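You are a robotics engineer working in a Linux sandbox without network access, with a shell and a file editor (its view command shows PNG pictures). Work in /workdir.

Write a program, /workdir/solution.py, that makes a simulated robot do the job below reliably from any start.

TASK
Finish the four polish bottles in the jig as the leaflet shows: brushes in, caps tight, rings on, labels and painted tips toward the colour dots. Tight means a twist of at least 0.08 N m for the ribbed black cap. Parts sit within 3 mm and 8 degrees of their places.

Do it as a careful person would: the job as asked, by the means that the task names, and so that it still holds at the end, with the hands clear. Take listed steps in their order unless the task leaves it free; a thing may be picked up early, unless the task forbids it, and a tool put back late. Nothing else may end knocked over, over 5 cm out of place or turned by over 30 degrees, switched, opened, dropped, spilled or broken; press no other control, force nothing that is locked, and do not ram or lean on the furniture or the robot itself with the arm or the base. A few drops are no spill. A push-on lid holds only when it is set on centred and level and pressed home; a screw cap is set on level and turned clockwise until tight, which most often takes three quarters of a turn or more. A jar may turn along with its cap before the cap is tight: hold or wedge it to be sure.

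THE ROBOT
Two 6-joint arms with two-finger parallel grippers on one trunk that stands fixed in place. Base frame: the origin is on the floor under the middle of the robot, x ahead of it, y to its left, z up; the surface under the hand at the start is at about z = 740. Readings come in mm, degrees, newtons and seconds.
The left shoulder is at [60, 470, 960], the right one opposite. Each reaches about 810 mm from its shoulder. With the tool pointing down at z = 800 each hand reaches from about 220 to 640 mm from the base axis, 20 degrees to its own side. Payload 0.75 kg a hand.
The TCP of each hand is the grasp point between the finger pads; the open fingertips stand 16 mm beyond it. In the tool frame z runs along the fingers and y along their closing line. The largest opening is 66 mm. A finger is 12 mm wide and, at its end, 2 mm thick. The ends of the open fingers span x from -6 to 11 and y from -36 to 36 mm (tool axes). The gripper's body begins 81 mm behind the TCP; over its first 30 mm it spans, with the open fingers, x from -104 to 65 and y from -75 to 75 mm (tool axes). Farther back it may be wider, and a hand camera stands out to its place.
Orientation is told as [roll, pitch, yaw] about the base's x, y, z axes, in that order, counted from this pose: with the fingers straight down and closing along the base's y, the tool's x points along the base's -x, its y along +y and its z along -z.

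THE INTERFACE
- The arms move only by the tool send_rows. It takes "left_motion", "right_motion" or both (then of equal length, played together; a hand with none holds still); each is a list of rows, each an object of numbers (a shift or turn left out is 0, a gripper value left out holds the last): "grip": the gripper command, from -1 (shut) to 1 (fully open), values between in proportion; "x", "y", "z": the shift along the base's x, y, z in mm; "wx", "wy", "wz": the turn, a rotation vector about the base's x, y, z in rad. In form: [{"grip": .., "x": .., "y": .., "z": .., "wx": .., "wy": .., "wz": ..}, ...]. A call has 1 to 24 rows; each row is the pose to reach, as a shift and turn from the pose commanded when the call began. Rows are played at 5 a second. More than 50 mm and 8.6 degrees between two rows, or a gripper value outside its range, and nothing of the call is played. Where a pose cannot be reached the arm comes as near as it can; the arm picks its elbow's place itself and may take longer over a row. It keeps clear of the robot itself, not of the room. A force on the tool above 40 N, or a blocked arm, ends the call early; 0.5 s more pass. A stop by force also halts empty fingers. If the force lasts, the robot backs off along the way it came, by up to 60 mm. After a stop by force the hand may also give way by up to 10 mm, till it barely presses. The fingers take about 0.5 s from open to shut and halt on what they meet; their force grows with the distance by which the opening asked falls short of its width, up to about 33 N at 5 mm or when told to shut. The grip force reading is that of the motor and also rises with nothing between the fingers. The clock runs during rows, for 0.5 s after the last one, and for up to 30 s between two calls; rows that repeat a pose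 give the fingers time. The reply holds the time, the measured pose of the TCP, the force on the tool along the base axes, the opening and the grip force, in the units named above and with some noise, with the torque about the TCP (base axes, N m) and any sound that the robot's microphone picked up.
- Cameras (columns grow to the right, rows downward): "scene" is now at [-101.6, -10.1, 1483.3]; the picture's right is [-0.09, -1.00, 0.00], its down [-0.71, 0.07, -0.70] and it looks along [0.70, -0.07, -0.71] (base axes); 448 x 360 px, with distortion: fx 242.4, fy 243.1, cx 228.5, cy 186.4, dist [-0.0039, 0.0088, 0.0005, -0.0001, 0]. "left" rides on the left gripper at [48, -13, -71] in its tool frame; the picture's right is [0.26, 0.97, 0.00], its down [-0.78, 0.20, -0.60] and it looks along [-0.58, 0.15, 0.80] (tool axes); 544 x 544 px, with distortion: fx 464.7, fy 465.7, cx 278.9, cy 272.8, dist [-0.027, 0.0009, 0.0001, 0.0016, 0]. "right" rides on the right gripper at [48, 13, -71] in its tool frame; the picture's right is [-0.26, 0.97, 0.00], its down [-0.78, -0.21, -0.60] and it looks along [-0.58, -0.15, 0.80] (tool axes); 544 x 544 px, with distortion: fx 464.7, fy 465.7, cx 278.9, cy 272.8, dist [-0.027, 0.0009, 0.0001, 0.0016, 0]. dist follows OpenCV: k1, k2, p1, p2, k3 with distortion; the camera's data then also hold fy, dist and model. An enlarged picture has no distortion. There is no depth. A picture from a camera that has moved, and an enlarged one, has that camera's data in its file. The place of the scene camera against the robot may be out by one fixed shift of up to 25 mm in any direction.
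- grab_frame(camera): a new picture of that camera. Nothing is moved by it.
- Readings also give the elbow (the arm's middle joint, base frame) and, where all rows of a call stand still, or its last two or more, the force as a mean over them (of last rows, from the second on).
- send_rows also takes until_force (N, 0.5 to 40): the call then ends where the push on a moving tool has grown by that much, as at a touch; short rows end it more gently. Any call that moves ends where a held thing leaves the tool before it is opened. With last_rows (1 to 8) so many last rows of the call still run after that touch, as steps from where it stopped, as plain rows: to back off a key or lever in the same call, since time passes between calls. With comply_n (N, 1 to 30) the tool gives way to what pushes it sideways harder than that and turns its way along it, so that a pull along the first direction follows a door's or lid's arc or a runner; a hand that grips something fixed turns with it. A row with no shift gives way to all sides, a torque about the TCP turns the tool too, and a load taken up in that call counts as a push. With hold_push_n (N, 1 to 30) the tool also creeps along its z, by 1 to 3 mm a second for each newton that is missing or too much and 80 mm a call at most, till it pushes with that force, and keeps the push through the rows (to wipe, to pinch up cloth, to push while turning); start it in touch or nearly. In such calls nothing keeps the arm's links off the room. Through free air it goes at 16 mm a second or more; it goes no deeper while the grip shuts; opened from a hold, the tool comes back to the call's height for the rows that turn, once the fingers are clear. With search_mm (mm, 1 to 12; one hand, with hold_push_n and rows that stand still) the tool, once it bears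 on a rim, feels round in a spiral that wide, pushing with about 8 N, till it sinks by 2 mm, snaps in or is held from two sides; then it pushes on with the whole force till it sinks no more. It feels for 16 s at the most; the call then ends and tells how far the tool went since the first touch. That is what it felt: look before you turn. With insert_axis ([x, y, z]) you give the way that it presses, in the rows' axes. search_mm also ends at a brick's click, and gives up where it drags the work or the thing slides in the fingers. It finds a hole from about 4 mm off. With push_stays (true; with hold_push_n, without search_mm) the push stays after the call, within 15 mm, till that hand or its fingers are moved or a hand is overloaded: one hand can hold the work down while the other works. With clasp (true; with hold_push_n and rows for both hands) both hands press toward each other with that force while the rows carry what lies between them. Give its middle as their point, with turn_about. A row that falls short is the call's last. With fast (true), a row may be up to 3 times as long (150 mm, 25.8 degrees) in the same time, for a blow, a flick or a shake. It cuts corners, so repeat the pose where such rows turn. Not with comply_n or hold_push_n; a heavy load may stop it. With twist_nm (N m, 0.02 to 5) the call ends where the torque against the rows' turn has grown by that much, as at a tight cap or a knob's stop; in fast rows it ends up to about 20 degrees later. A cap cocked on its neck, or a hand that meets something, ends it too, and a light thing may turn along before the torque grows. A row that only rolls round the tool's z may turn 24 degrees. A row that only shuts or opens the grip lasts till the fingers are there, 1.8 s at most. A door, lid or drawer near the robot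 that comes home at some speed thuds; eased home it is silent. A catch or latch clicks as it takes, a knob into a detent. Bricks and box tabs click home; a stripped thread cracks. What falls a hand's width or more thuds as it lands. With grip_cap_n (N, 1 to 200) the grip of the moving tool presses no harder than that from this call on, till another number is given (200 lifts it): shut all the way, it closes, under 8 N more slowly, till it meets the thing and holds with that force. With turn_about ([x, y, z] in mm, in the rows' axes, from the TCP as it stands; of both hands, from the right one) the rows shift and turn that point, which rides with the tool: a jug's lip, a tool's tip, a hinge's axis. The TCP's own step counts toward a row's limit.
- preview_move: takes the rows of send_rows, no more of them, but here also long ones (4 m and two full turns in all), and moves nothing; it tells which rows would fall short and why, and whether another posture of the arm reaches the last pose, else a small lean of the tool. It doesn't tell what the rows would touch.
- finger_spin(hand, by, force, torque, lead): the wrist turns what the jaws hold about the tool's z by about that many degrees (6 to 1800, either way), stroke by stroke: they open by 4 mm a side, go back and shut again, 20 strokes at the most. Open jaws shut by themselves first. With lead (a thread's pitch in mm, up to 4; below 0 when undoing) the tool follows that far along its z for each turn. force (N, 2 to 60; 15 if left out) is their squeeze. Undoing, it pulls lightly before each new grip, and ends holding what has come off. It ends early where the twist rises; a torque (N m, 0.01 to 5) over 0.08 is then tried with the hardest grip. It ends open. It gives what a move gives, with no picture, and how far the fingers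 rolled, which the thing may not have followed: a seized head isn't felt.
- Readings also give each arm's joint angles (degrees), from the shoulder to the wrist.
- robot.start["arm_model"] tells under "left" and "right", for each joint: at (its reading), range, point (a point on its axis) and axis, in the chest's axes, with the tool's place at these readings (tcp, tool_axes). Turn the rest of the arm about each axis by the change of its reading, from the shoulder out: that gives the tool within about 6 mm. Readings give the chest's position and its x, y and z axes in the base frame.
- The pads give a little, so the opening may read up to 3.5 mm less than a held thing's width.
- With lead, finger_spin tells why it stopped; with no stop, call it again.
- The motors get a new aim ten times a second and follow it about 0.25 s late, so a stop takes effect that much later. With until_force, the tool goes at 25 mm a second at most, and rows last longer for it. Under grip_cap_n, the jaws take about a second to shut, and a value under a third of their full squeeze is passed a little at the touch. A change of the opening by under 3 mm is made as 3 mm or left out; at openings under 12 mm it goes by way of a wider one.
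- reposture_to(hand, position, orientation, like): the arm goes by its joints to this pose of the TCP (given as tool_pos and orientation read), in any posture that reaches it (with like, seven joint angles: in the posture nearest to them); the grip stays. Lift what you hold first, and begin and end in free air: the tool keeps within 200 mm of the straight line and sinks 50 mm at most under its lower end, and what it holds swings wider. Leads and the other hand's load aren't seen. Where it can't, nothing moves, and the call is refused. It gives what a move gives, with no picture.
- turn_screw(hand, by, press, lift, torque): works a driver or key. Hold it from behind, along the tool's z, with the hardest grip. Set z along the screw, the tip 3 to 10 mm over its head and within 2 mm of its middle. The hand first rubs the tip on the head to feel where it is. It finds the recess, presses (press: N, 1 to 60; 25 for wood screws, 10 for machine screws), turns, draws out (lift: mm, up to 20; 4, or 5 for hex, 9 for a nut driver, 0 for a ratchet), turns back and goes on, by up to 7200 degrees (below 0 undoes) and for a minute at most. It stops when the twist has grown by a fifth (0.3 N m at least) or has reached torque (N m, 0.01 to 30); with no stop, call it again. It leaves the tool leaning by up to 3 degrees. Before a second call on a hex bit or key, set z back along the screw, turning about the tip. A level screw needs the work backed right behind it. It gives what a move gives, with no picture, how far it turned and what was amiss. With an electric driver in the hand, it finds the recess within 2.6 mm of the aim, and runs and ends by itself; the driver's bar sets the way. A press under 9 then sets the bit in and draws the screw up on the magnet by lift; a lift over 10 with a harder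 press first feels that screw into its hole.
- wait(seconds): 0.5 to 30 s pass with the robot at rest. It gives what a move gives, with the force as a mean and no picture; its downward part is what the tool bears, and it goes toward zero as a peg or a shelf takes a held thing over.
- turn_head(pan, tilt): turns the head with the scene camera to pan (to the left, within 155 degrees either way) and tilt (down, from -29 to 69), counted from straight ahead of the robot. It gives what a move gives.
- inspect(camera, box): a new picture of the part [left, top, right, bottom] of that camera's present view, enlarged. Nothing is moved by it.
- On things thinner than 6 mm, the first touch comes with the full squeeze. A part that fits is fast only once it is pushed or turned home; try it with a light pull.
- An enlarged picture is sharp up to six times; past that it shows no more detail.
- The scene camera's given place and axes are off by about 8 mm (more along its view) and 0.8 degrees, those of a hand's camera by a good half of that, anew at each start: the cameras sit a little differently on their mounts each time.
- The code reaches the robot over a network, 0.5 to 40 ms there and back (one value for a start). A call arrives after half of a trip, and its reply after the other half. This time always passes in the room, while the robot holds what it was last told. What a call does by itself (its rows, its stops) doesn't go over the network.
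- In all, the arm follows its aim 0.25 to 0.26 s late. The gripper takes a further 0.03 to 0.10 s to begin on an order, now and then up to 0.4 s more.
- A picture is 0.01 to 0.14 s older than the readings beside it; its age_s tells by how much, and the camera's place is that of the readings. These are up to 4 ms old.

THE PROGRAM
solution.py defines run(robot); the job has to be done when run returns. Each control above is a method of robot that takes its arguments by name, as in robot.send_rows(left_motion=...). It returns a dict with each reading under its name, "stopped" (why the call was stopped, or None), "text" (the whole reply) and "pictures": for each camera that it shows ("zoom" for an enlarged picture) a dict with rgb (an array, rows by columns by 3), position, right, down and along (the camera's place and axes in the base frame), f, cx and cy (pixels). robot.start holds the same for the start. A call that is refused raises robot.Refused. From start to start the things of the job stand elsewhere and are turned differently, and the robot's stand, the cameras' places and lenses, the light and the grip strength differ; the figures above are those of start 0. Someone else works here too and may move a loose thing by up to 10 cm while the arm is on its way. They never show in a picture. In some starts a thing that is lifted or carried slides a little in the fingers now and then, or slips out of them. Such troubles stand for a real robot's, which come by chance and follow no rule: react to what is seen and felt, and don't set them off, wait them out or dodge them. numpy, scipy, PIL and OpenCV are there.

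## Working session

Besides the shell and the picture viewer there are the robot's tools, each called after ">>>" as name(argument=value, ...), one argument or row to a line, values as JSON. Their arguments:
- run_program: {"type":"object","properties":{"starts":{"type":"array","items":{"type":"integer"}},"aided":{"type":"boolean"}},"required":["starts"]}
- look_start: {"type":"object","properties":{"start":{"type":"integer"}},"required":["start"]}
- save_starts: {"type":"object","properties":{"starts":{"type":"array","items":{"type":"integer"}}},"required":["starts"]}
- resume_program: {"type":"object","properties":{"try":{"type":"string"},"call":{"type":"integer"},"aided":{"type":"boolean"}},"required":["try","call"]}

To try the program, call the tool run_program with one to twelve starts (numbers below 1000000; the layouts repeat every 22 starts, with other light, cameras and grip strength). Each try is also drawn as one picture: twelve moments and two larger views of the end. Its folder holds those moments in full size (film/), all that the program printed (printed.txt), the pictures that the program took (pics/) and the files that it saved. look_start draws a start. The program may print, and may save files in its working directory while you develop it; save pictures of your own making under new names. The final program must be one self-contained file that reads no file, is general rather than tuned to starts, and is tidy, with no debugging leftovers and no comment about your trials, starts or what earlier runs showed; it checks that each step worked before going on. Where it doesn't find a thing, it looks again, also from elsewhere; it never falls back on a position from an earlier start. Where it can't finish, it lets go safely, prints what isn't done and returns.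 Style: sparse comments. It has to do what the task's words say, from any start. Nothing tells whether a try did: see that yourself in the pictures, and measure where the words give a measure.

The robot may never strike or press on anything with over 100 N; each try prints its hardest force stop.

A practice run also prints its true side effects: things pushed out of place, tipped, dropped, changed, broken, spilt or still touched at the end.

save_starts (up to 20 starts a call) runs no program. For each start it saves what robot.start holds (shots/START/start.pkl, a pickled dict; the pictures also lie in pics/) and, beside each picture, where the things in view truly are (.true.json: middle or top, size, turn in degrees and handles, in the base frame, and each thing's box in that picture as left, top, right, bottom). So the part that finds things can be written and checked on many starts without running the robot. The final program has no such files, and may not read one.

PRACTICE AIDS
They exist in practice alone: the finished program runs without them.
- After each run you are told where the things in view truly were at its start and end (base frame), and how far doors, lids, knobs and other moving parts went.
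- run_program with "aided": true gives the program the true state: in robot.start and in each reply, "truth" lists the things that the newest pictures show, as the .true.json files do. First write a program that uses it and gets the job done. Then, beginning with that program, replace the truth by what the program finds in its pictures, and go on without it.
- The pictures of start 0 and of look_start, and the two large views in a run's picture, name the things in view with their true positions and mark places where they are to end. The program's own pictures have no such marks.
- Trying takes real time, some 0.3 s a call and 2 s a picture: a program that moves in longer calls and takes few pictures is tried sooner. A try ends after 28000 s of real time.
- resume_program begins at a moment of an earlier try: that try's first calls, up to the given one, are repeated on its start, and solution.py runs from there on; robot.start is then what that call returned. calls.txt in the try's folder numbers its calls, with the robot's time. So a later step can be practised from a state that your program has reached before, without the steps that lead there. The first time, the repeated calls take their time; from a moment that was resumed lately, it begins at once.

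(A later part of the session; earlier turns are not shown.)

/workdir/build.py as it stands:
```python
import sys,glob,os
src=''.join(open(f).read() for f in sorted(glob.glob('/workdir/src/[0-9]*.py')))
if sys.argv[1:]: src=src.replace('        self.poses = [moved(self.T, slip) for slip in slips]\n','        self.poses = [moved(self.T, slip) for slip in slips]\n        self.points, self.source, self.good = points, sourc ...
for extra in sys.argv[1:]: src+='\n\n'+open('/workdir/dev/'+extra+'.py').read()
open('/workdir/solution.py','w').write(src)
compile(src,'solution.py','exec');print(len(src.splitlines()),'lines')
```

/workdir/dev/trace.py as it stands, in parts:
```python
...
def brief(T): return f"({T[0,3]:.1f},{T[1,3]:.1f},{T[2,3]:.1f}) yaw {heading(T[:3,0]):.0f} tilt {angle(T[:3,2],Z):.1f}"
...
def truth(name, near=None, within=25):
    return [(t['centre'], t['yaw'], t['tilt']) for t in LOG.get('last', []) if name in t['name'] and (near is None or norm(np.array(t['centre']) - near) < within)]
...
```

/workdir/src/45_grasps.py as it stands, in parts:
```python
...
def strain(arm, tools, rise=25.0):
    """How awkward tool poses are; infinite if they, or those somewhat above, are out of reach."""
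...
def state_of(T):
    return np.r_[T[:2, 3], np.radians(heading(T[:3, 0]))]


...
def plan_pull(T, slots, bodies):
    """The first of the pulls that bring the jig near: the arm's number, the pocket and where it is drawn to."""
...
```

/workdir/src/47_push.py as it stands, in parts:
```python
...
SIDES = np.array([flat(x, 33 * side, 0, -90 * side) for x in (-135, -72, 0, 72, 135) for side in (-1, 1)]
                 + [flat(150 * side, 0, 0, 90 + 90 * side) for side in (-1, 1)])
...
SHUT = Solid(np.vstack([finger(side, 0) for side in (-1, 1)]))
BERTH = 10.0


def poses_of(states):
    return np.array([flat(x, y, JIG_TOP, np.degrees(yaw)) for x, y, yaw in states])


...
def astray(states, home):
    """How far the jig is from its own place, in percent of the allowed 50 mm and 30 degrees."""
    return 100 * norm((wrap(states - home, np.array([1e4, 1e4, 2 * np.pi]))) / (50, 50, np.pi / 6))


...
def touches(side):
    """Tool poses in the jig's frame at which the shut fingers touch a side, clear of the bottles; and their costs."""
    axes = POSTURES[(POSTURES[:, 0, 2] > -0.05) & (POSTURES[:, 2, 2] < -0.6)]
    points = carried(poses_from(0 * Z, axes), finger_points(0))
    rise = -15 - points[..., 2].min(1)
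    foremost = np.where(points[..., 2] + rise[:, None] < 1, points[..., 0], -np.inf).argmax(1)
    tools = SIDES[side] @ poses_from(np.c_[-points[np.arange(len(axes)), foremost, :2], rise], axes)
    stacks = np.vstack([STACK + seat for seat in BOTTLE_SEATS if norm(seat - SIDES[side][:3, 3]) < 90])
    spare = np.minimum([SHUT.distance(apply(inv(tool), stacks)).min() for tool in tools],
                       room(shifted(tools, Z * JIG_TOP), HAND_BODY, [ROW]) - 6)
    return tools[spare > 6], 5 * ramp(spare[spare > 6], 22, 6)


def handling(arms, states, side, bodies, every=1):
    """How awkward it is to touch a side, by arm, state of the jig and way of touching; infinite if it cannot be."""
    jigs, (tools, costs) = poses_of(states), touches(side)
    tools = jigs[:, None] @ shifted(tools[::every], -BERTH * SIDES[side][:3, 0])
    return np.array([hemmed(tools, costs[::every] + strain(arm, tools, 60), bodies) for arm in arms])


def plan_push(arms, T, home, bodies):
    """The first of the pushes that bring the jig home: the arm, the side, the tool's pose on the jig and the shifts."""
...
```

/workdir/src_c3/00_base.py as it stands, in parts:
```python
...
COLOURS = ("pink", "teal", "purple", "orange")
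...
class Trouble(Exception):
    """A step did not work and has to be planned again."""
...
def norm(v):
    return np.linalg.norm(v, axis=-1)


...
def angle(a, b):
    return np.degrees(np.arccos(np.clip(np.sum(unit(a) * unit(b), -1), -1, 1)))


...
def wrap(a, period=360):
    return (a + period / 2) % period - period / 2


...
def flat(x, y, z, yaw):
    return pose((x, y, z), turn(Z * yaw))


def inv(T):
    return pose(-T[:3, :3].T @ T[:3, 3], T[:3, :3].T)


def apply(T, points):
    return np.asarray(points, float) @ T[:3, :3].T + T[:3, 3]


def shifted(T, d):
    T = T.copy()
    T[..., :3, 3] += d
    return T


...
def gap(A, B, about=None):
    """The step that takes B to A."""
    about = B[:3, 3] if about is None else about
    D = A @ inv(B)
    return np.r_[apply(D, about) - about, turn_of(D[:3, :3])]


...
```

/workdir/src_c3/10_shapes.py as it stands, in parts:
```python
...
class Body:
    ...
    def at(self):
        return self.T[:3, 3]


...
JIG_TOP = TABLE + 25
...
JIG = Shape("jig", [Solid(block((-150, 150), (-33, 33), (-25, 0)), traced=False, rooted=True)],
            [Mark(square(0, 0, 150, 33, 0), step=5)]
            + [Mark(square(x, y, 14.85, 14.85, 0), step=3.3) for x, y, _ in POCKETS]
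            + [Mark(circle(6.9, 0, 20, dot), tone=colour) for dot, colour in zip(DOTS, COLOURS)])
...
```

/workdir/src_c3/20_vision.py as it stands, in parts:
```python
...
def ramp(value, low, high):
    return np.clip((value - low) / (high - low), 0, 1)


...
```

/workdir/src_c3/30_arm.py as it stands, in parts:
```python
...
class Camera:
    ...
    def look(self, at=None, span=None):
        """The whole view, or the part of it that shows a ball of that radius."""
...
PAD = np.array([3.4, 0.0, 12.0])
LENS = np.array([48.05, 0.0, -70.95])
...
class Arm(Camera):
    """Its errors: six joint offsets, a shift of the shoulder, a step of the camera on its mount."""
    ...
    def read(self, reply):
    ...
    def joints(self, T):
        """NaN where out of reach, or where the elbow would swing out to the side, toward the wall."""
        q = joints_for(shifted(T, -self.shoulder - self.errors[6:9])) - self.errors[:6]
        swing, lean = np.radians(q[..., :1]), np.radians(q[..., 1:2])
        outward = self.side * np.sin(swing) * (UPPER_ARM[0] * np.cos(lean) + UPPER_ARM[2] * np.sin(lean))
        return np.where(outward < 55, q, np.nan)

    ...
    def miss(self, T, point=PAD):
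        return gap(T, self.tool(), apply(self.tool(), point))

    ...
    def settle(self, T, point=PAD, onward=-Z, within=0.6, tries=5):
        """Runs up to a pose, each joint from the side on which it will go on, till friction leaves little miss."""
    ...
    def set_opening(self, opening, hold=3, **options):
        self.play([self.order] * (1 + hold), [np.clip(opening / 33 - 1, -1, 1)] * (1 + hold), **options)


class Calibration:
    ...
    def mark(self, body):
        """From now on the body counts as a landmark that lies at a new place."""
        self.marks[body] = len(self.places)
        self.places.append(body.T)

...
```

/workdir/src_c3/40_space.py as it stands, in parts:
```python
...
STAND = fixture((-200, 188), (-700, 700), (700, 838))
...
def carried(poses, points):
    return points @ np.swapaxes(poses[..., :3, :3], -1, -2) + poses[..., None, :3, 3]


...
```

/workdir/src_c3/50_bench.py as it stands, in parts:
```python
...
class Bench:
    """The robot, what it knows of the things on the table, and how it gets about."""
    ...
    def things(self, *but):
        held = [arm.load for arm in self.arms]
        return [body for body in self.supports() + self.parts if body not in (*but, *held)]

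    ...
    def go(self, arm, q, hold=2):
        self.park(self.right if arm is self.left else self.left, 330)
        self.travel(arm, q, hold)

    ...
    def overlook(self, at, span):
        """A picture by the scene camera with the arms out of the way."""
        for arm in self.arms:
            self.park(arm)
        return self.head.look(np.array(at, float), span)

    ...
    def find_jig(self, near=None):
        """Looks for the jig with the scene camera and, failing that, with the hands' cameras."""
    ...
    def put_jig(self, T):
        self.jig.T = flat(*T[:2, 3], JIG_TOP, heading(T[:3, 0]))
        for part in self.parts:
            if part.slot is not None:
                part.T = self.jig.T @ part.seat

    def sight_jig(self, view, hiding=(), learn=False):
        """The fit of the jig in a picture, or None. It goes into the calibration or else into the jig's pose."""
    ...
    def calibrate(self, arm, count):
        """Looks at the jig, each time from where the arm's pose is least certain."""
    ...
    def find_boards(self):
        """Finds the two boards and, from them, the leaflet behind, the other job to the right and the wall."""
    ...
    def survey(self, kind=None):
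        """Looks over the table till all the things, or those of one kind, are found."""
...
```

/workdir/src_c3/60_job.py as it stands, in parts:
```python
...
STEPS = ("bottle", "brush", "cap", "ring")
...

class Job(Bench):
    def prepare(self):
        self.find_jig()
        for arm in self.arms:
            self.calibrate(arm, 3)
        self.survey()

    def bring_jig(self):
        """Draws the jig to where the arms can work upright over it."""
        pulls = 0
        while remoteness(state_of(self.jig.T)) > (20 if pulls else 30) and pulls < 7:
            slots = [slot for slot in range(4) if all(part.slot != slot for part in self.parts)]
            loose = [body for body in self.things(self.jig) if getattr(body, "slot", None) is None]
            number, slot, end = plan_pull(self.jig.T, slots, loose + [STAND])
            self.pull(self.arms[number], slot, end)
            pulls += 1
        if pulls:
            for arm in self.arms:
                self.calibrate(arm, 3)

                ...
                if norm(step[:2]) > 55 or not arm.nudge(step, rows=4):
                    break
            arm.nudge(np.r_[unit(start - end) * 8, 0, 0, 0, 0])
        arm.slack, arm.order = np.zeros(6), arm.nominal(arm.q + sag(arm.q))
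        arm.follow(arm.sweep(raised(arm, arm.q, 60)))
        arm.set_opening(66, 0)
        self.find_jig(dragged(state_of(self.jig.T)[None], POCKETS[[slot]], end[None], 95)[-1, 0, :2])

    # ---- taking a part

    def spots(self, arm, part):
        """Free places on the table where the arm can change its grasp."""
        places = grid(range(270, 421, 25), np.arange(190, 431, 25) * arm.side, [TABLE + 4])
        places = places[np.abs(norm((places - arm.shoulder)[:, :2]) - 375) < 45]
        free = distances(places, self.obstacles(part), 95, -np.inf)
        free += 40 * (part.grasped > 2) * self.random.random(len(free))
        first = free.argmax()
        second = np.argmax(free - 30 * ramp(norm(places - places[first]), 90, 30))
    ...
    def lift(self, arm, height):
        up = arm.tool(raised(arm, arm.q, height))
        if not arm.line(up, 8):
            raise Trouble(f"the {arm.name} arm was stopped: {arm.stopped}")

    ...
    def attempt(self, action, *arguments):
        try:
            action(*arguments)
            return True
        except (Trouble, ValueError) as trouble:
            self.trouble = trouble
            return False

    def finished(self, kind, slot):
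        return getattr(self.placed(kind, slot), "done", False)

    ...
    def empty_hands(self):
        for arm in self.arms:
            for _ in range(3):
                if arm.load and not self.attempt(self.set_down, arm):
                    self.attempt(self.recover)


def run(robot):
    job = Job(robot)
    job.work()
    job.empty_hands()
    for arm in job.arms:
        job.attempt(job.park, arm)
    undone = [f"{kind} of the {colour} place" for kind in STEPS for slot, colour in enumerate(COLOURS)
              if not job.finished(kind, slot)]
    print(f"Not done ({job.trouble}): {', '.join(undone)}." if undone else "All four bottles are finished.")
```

```bash
cd /workdir && python3 - <<'E'
p='src/47_push.py'; s=open(p).read()
s=s.replace("""    return 100 * norm((wrap(states - home, np.array([1e4, 1e4, 2 * np.pi]))) / (50, 50, np.pi / 6))""",
"""    return 100 * np.hypot(norm(states[..., :2] - home[:2]) / 50, wrap(np.degrees(states[..., 2] - home[2])) / 30)""")
s=s.replace("""    return tools[spare > 6], 5 * ramp(spare[spare > 6], 22, 6)
""","""    tools, spare = tools[spare > 6], spare[spare > 6]
    marks = carried(np.linalg.inv(shifted(tools, Z * OVERLOOK)), np.vstack([mark.points for mark in JIG.marks]))
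    shown = (angle(marks - LENS, (-0.6, 0, 0.8)) < 29) & (angle(marks - LENS, (-0.8, 0, 0.6)) > 20)
    return tools, 10 * ramp(spare, 22, 6) + 3 * ramp(shown.sum(1), 90, 20)
""")
s=s.replace("BERTH = 10.0\n","BERTH, OVERLOOK = 10.0, 75.0\n").replace("strain(arm, tools, 60)","strain(arm, tools, OVERLOOK)")
s=s.replace("angle(marks - LENS, (-0.6, 0, 0.8))","angle(marks - LENS, np.array([-0.6, 0, 0.8]))").replace("angle(marks - LENS, (-0.8, 0, 0.6))","angle(marks - LENS, np.array([-0.8, 0, 0.6]))")
open(p,'w').write(s)

p='src/60_job.py'; s=open(p).read()
s=s.replace("""            self.calibrate(arm, 3)
        self.survey()

""","""            self.calibrate(arm, 3)
        self.survey()
        self.home = state_of(self.jig.T)

    def loose(self):
        return [body for body in self.things(self.jig) if getattr(body, "slot", None) is None]

""")
s=s.replace("""            loose = [body for body in self.things(self.jig) if getattr(body, "slot", None) is None]
            number, slot, end = plan_pull(self.jig.T, slots, loose + [STAND])
""","""            number, slot, end = plan_pull(self.jig.T, slots, self.loose() + [STAND])
""")
s=s.replace("""    # ---- taking a part
""","""    def return_jig(self):
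        \"\"\"Pushes the jig back to where it stood.\"\"\"
        self.find_jig(self.jig.at[:2])
        self.find_boards()
        for _ in range(12):
            if astray(state_of(self.jig.T), self.home) < 40:
                return
            push = plan_push(self.arms, self.jig.T, self.home, self.fixtures + self.loose())
            if not push:
                break
            self.push(*push)
            self.find_jig(self.jig.at[:2])
        if astray(state_of(self.jig.T), self.home) > 85:
            raise Trouble("the jig cannot be pushed to its place")

    def push(self, arm, side, touch, shifts):
        \"\"\"Sets the shut fingers down beside the jig and slides it along.\"\"\"
        def tool(jig, back=0.0, up=0.0):
            return jig @ shifted(touch, Z * up - back * SIDES[side][:3, 0])

        arm.set_opening(0, 1)
        self.go(arm, arm.joints(tool(self.jig.T, BERTH, OVERLOOK)))
        seen = self.sight_jig(arm.look()) or self.sight_jig(self.head.look(self.jig.at, 165))
        if not seen:
            return
        start = shifted(self.jig.T, Z * (seen.T[2, 3] - JIG_TOP))
        arm.line(tool(start, BERTH, OVERLOOK - 15), hold=0)
        arm.settle(tool(start, BERTH, OVERLOOK - 22), within=2)
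        if arm.line(tool(start, BERTH), 7) and arm.miss(tool(start, BERTH))[2] > -6:
            for jig in start @ poses_of(shifts[::2], 0):
                if not arm.line(tool(jig), 6, free=False):
                    break
                self.put_jig(jig)
            arm.line(shifted(arm.tool(), -1.3 * BERTH * (self.jig.T @ SIDES[side])[:3, 0]), 6)
        self.lift(arm, OVERLOOK)

    # ---- taking a part
""")
s=s.replace("""    job.work()
    job.empty_hands()
    for arm in job.arms:
        job.attempt(job.park, arm)
    undone = [f"{kind} of the {colour} place" for kind in STEPS for slot, colour in enumerate(COLOURS)
              if not job.finished(kind, slot)]
""","""    job.work()
    job.empty_hands()
    returned = job.home is None or any(job.attempt(job.return_jig) for _ in range(3))
    for arm in job.arms:
        job.attempt(job.park, arm)
    undone = [f"{kind} of the {colour} place" for kind in STEPS for slot, colour in enumerate(COLOURS)
              if not job.finished(kind, slot)] + ["putting the jig back"] * (not returned)
""")
s=s.replace("class Job(Bench):\n","class Job(Bench):\n    home = None\n\n")
open(p,'w').write(s)
p='src/47_push.py'; s=open(p).read()
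s=s.replace("""def poses_of(states):
    return np.array([flat(x, y, JIG_TOP, np.degrees(yaw)) for x, y, yaw in states])""","""def poses_of(states, z=JIG_TOP):
    return np.array([flat(x, y, z, np.degrees(yaw)) for x, y, yaw in states])""")
open(p,'w').write(s)
E
cat > dev/back.py <<'E'
def jig_truth():
    t = truth('capping')
    return t[0] if t else None
_push = Job.push
def push(self, arm, side, touch, shifts):
    T0 = self.jig.T
    tools, costs = touches(side); way = [i for i, x in enumerate(tools) if np.allclose(x, touch)][0]
    say('PUSH', arm.name, side, 'shift', shifts[-1] * (1, 1, 57.3), 'cost %.1f' % costs[way], 'tilt %.0f' % angle(touch[:3, 2], -Z), 'from', brief(T0), 'astray %.0f' % astray(state_of(T0), self.home), 'home', self.home * (1, 1, 57.3))
    LOG['pushing'] = True
    try: _push(self, arm, side, touch, shifts)
    finally: LOG['pushing'] = False
    say('  expect', brief(self.jig.T))
Job.push = push
_line = Arm.line
def line(self, T, *a, **k):
    r = _line(self, T, *a, **k)
    if LOG.get('pushing'): say('    line miss', np.round(self.miss(T), 1), 'F', self.force)
    return r
Arm.line = line
_sj = Bench.sight_jig
def sj(self, view, *a, **k):
    T0 = self.jig.T; r = _sj(self, view, *a, **k)
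    if LOG.get('pushing'): say('   hover sight', view.camera.name, r and f'{r.score:.2f} n{r.count} change {np.round(gap(r.T, T0, apply(view.camera.tool() if view.camera.name != "scene" else T0, PAD)), 1)} sd {np.sqrt(np.diag(r.cov)).round(1)}')
    return r
Bench.sight_jig = sj
_rj = Job.return_jig
def rj(self):
    if not LOG.get('rj'):
        LOG['rj'] = True; self.overlook(self.jig.at, 190); say('BEFORE', jig_truth(), [(t[1], t[2]) for t in truth('swatch')], [t[1] for t in truth('square')])
    _rj(self); self.overlook(self.jig.at, 190)
    say('AFTER', jig_truth(), [(t[1], t[2]) for t in truth('swatch')], [t[1] for t in truth('square')], 'astray %.0f' % astray(state_of(self.jig.T), self.home))
rj.__name__ = 'return_jig'
Job.return_jig = rj
E
cat > dev/empty.py <<'E'
def work(self):
    for action in (self.prepare, self.bring_jig): self.attempt(action)
Job.work = work
E
python3 build.py log trace back empty && python3 - <<'E'
exec(open('/workdir/dev/common.py').read())
for side in range(0,12,1):
    tools,c=touches(side); print(side,len(tools),[int((c<k).sum()) for k in (.1,1,2,3,4,6)])
E
```

```text
2736 lines
0 386 [38, 61, 87, 105, 123, 208]
1 477 [0, 51, 102, 176, 220, 298]
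2 286 [12, 16, 21, 31, 56, 101]
3 391 [53, 71, 100, 124, 151, 212]
4 243 [12, 16, 21, 30, 52, 98]
5 346 [51, 68, 96, 112, 134, 186]
6 286 [12, 16, 21, 31, 56, 100]
7 391 [53, 72, 100, 124, 149, 210]
8 386 [35, 53, 81, 102, 122, 194]
9 477 [0, 45, 95, 164, 215, 293]
10 604 [113, 159, 211, 244, 276, 367]
11 604 [101, 144, 197, 237, 270, 355]
```

>>> run_program(
  starts=[3,8,16,18],
  aided=true,
)

```text
start 3: the program ran to its end; ended at 570 s after 292 calls; force stops 0; side effects: none; picture: runs/057_start3/film.png
truly, at the start (base frame, mm): capping jig middle [566.0, 30.0, 752.0], turned -90.0 degrees; square pink bottle middle [526.0, 223.0, 769.0], turned -46.0 degrees; bottle brush middle [477.0, -209.0, 778.0], turned -90.0 degrees; pink swatch ring middle [551.0, 301.0, 753.0], turned -105.0 degrees; square teal bottle middle [476.0, 293.0, 772.0], turned 149.0 degrees; bottle brush middle [543.0, -209.0, 778.0], turned -90.0 degrees; teal swatch ring middle [674.0, 348.0, 753.0], turned -90.0 degrees; square purple bottle middle [630.0, 297.0, 772.0], turned -136.0 degrees; bottle brush middle [609.0, -209.0, 778.0], turned -90.0 degrees; purple swatch ring middle [477.0, 364.0, 753.0], turned -95.0 degrees; square orange bottle middle [648.0, 203.0, 754.0], turned -142.0 degrees; bottle brush middle [675.0, -209.0, 778.0], turned -90.0 degrees; orange swatch ring middle [575.0, 400.0, 747.0], turned -176.0 degrees; ribbed black cap middle [544.0, -291.0, 758.0], turned -129.0 degrees; ribbed black cap middle [398.0, -200.0, 750.0], turned -2.0 degrees; ribbed black cap middle [483.0, -264.0, 758.0], turned 65.0 degrees
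truly, at the end (base frame, mm): capping jig middle [555.0, 14.0, 752.0], turned -89.0 degrees; square pink bottle middle [526.0, 223.0, 769.0], turned -46.0 degrees; pink swatch ring middle [551.0, 301.0, 753.0], turned -105.0 degrees; square teal bottle middle [476.0, 293.0, 772.0], turned 149.0 degrees; bottle brush middle [543.0, -209.0, 778.0], turned -90.0 degrees; teal swatch ring middle [674.0, 348.0, 753.0], turned -90.0 degrees; square purple bottle middle [630.0, 297.0, 772.0], turned -136.0 degrees; bottle brush middle [609.0, -209.0, 778.0], turned -90.0 degrees; purple swatch ring middle [477.0, 364.0, 753.0], turned -95.0 degrees; square orange bottle middle [648.0, 203.0, 754.0], turned -142.0 degrees; bottle brush middle [675.0, -209.0, 778.0], turned -90.0 degrees; orange swatch ring middle [575.0, 400.0, 747.0], turned -176.0 degrees; ribbed black cap middle [544.0, -291.0, 758.0], turned -129.0 degrees; ribbed black cap middle [398.0, -200.0, 750.0], turned -2.0 degrees; ribbed black cap middle [483.0, -264.0, 758.0], turned 65.0 degrees; ribbed black cap middle [675.0, -281.0, 766.0], turned -90.0 degrees
Not done (None): bottle of the pink place, bottle of the teal place, bottle of the purple place, bottle of the orange place, brush of the pink place, brush of the teal place, brush of the purple place, brush of the orange place, cap of the pink place, cap of the teal place, cap of the purple place, cap of the orange place, ring of the pink place, ring of the teal place, ring of the purple place, ring of the orange place.

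start 8: the program ran to its end; ended at 365 s after 206 calls; force stops 0; side effects: none; picture: runs/057_start8/film.png
truly, at the start (base frame, mm): capping jig middle [553.0, 94.0, 752.0], turned -6.0 degrees; square pink bottle middle [606.0, 269.0, 772.0], turned -88.0 degrees; pink swatch ring middle [536.0, 343.0, 753.0], turned -88.0 degrees; square teal bottle middle [474.0, 265.0, 772.0], turned -88.0 degrees; bottle brush middle [543.0, -209.0, 778.0], turned -90.0 degrees; teal swatch ring middle [649.0, 369.0, 753.0], turned 86.0 degrees; square purple bottle middle [713.0, 203.0, 754.0], turned 27.0 degrees; bottle brush middle [609.0, -209.0, 778.0], turned -90.0 degrees; purple swatch ring middle [470.0, 341.0, 753.0], turned -88.0 degrees; square orange bottle middle [527.0, 252.0, 772.0], turned 153.0 degrees; bottle brush middle [675.0, -209.0, 778.0], turned -90.0 degrees; orange swatch ring middle [603.0, 314.0, 753.0], turned -78.0 degrees; ribbed black cap middle [546.0, -245.0, 758.0], turned 117.0 degrees; ribbed black cap middle [419.0, -273.0, 750.0], turned -175.0 degrees; ribbed black cap middle [543.0, -305.0, 758.0], turned 148.0 degrees; ribbed black cap middle [461.0, -360.0, 750.0], turned 52.0 degrees
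truly, at the end (base frame, mm): capping jig middle [536.0, 100.0, 752.0], turned -13.0 degrees; square pink bottle middle [606.0, 269.0, 772.0], turned -88.0 degrees; pink swatch ring middle [536.0, 343.0, 753.0], turned -88.0 degrees; square teal bottle middle [474.0, 265.0, 772.0], turned -88.0 degrees; teal swatch ring middle [649.0, 369.0, 753.0], turned 86.0 degrees; square purple bottle middle [713.0, 203.0, 754.0], turned 27.0 degrees; purple swatch ring middle [470.0, 341.0, 753.0], turned -88.0 degrees; square orange bottle middle [527.0, 252.0, 772.0], turned 153.0 degrees; orange swatch ring middle [603.0, 314.0, 753.0], turned -78.0 degrees; ribbed black cap middle [546.0, -245.0, 758.0], turned 117.0 degrees; ribbed black cap middle [419.0, -273.0, 750.0], turned -175.0 degrees; ribbed black cap middle [543.0, -305.0, 758.0], turned 148.0 degrees; ribbed black cap middle [461.0, -360.0, 750.0], turned 52.0 degrees; black powder jar middle [446.0, -490.0, 761.0], turned -90.0 degrees; purple powder jar middle [446.0, -555.0, 761.0], turned -90.0 degrees; yellow powder jar middle [511.0, -490.0, 761.0], turned -90.0 degrees
Not done (None): bottle of the pink place, bottle of the teal place, bottle of the purple place, bottle of the orange place, brush of the pink place, brush of the teal place, brush of the purple place, brush of the orange place, cap of the pink place, cap of the teal place, cap of the purple place, cap of the orange place, ring of the pink place, ring of the teal place, ring of the purple place, ring of the orange place.

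start 16: the program ran to its end; ended at 501 s after 268 calls; force stops 0; side effects: none; picture: runs/057_start16/film.png
truly, at the start (base frame, mm): capping jig middle [547.0, -53.0, 752.0], turned -168.0 degrees; square pink bottle middle [606.0, 262.0, 772.0], turned -65.0 degrees; pink swatch ring middle [542.0, 348.0, 753.0], turned -90.0 degrees; square teal bottle middle [496.0, 250.0, 772.0], turned -130.0 degrees; teal swatch ring middle [723.0, 341.0, 748.0], turned 55.0 degrees; square purple bottle middle [675.0, 272.0, 772.0], turned -90.0 degrees; bottle brush middle [609.0, -209.0, 778.0], turned -90.0 degrees; purple swatch ring middle [476.0, 348.0, 753.0], turned -90.0 degrees; square orange bottle middle [543.0, 272.0, 772.0], turned -90.0 degrees; bottle brush middle [675.0, -209.0, 778.0], turned -90.0 degrees; orange swatch ring middle [628.0, 363.0, 753.0], turned -39.0 degrees; ribbed black cap middle [418.0, -286.0, 750.0], turned 171.0 degrees; ribbed black cap middle [523.0, -376.0, 750.0], turned 90.0 degrees; ribbed black cap middle [469.0, -368.0, 750.0], turned 73.0 degrees; ribbed black cap middle [675.0, -281.0, 766.0], turned -90.0 degrees; brush board middle [576.0, -245.0, 765.0], turned -90.0 degrees
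truly, at the end (base frame, mm): capping jig middle [546.0, -63.0, 752.0], turned -175.0 degrees; square pink bottle middle [606.0, 262.0, 772.0], turned -65.0 degrees; bottle brush middle [499.0, -203.0, 778.0], turned -91.0 degrees; pink swatch ring middle [542.0, 348.0, 753.0], turned -90.0 degrees; square teal bottle middle [496.0, 250.0, 772.0], turned -130.0 degrees; bottle brush middle [565.0, -204.0, 778.0], turned -91.0 degrees; teal swatch ring middle [723.0, 341.0, 748.0], turned 55.0 degrees; square purple bottle middle [675.0, 272.0, 772.0], turned -90.0 degrees; bottle brush middle [632.0, -205.0, 778.0], turned -86.0 degrees; purple swatch ring middle [476.0, 348.0, 753.0], turned -90.0 degrees; square orange bottle middle [543.0, 272.0, 772.0], turned -90.0 degrees; bottle brush middle [697.0, -206.0, 778.0], turned -92.0 degrees; orange swatch ring middle [628.0, 363.0, 753.0], turned -39.0 degrees; ribbed black cap middle [418.0, -286.0, 750.0], turned 171.0 degrees; ribbed black cap middle [523.0, -376.0, 750.0], turned 90.0 degrees; ribbed black cap middle [469.0, -368.0, 750.0], turned 73.0 degrees
Not done (None): bottle of the pink place, bottle of the teal place, bottle of the purple place, bottle of the orange place, brush of the pink place, brush of the teal place, brush of the purple place, brush of the orange place, cap of the pink place, cap of the teal place, cap of the purple place, cap of the orange place, ring of the pink place, ring of the teal place, ring of the purple place, ring of the orange place.

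start 18: the program ran to its end; ended at 1019 s after 500 calls; force stops 0; side effects: none; picture: runs/057_start18/film.png
truly, at the start (base frame, mm): capping jig middle [593.0, 189.0, 752.0], turned 2.0 degrees; square pink bottle middle [630.0, 441.0, 768.0], turned 135.0 degrees; bottle brush middle [527.0, -159.0, 778.0], turned -90.0 degrees; pink swatch ring middle [551.0, 429.0, 750.0], turned 93.0 degrees; square teal bottle middle [608.0, 334.0, 772.0], turned -121.0 degrees; bottle brush middle [593.0, -159.0, 778.0], turned -90.0 degrees; teal swatch ring middle [659.0, 356.0, 753.0], turned 3.0 degrees; square purple bottle middle [734.0, 281.0, 772.0], turned -21.0 degrees; bottle brush middle [659.0, -159.0, 778.0], turned -90.0 degrees; purple swatch ring middle [530.0, 382.0, 753.0], turned -87.0 degrees; square orange bottle middle [625.0, 277.0, 772.0], turned 97.0 degrees; bottle brush middle [725.0, -159.0, 778.0], turned -90.0 degrees; orange swatch ring middle [530.0, 329.0, 753.0], turned -65.0 degrees; ribbed black cap middle [518.0, -121.0, 757.0], turned 118.0 degrees; ribbed black cap middle [564.0, -251.0, 758.0], turned 156.0 degrees; ribbed black cap middle [465.0, -244.0, 750.0], turned -159.0 degrees
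truly, at the end (base frame, mm): capping jig middle [297.0, -9.0, 752.0], turned 87.0 degrees; square pink bottle middle [630.0, 441.0, 768.0], turned 135.0 degrees; pink swatch ring middle [551.0, 429.0, 750.0], turned 93.0 degrees; square teal bottle middle [608.0, 334.0, 772.0], turned -121.0 degrees; teal swatch ring middle [659.0, 356.0, 753.0], turned 3.0 degrees; square purple bottle middle [734.0, 281.0, 772.0], turned -21.0 degrees; purple swatch ring middle [530.0, 382.0, 753.0], turned -87.0 degrees; square orange bottle middle [625.0, 277.0, 772.0], turned 97.0 degrees; orange swatch ring middle [530.0, 329.0, 753.0], turned -65.0 degrees; ribbed black cap middle [518.0, -121.0, 757.0], turned 118.0 degrees; ribbed black cap middle [562.0, -249.0, 758.0], turned 118.0 degrees; ribbed black cap middle [465.0, -244.0, 750.0], turned -159.0 degrees; ribbed black cap middle [552.0, -192.0, 758.0], turned 68.0 degrees; black powder jar middle [496.0, -440.0, 761.0], turned -90.0 degrees; purple powder jar middle [496.0, -505.0, 761.0], turned -90.0 degrees; yellow powder jar middle [561.0, -440.0, 761.0], turned -90.0 degrees
Not done (the jig cannot be pushed to its place): bottle of the pink place, bottle of the teal place, bottle of the purple place, bottle of the orange place, brush of the pink place, brush of the teal place, brush of the purple place, brush of the orange place, cap of the pink place, cap of the teal place, cap of the purple place, cap of the orange place, ring of the pink place, ring of the teal place, ring of the purple place, ring of the orange place, putting the jig back.
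```

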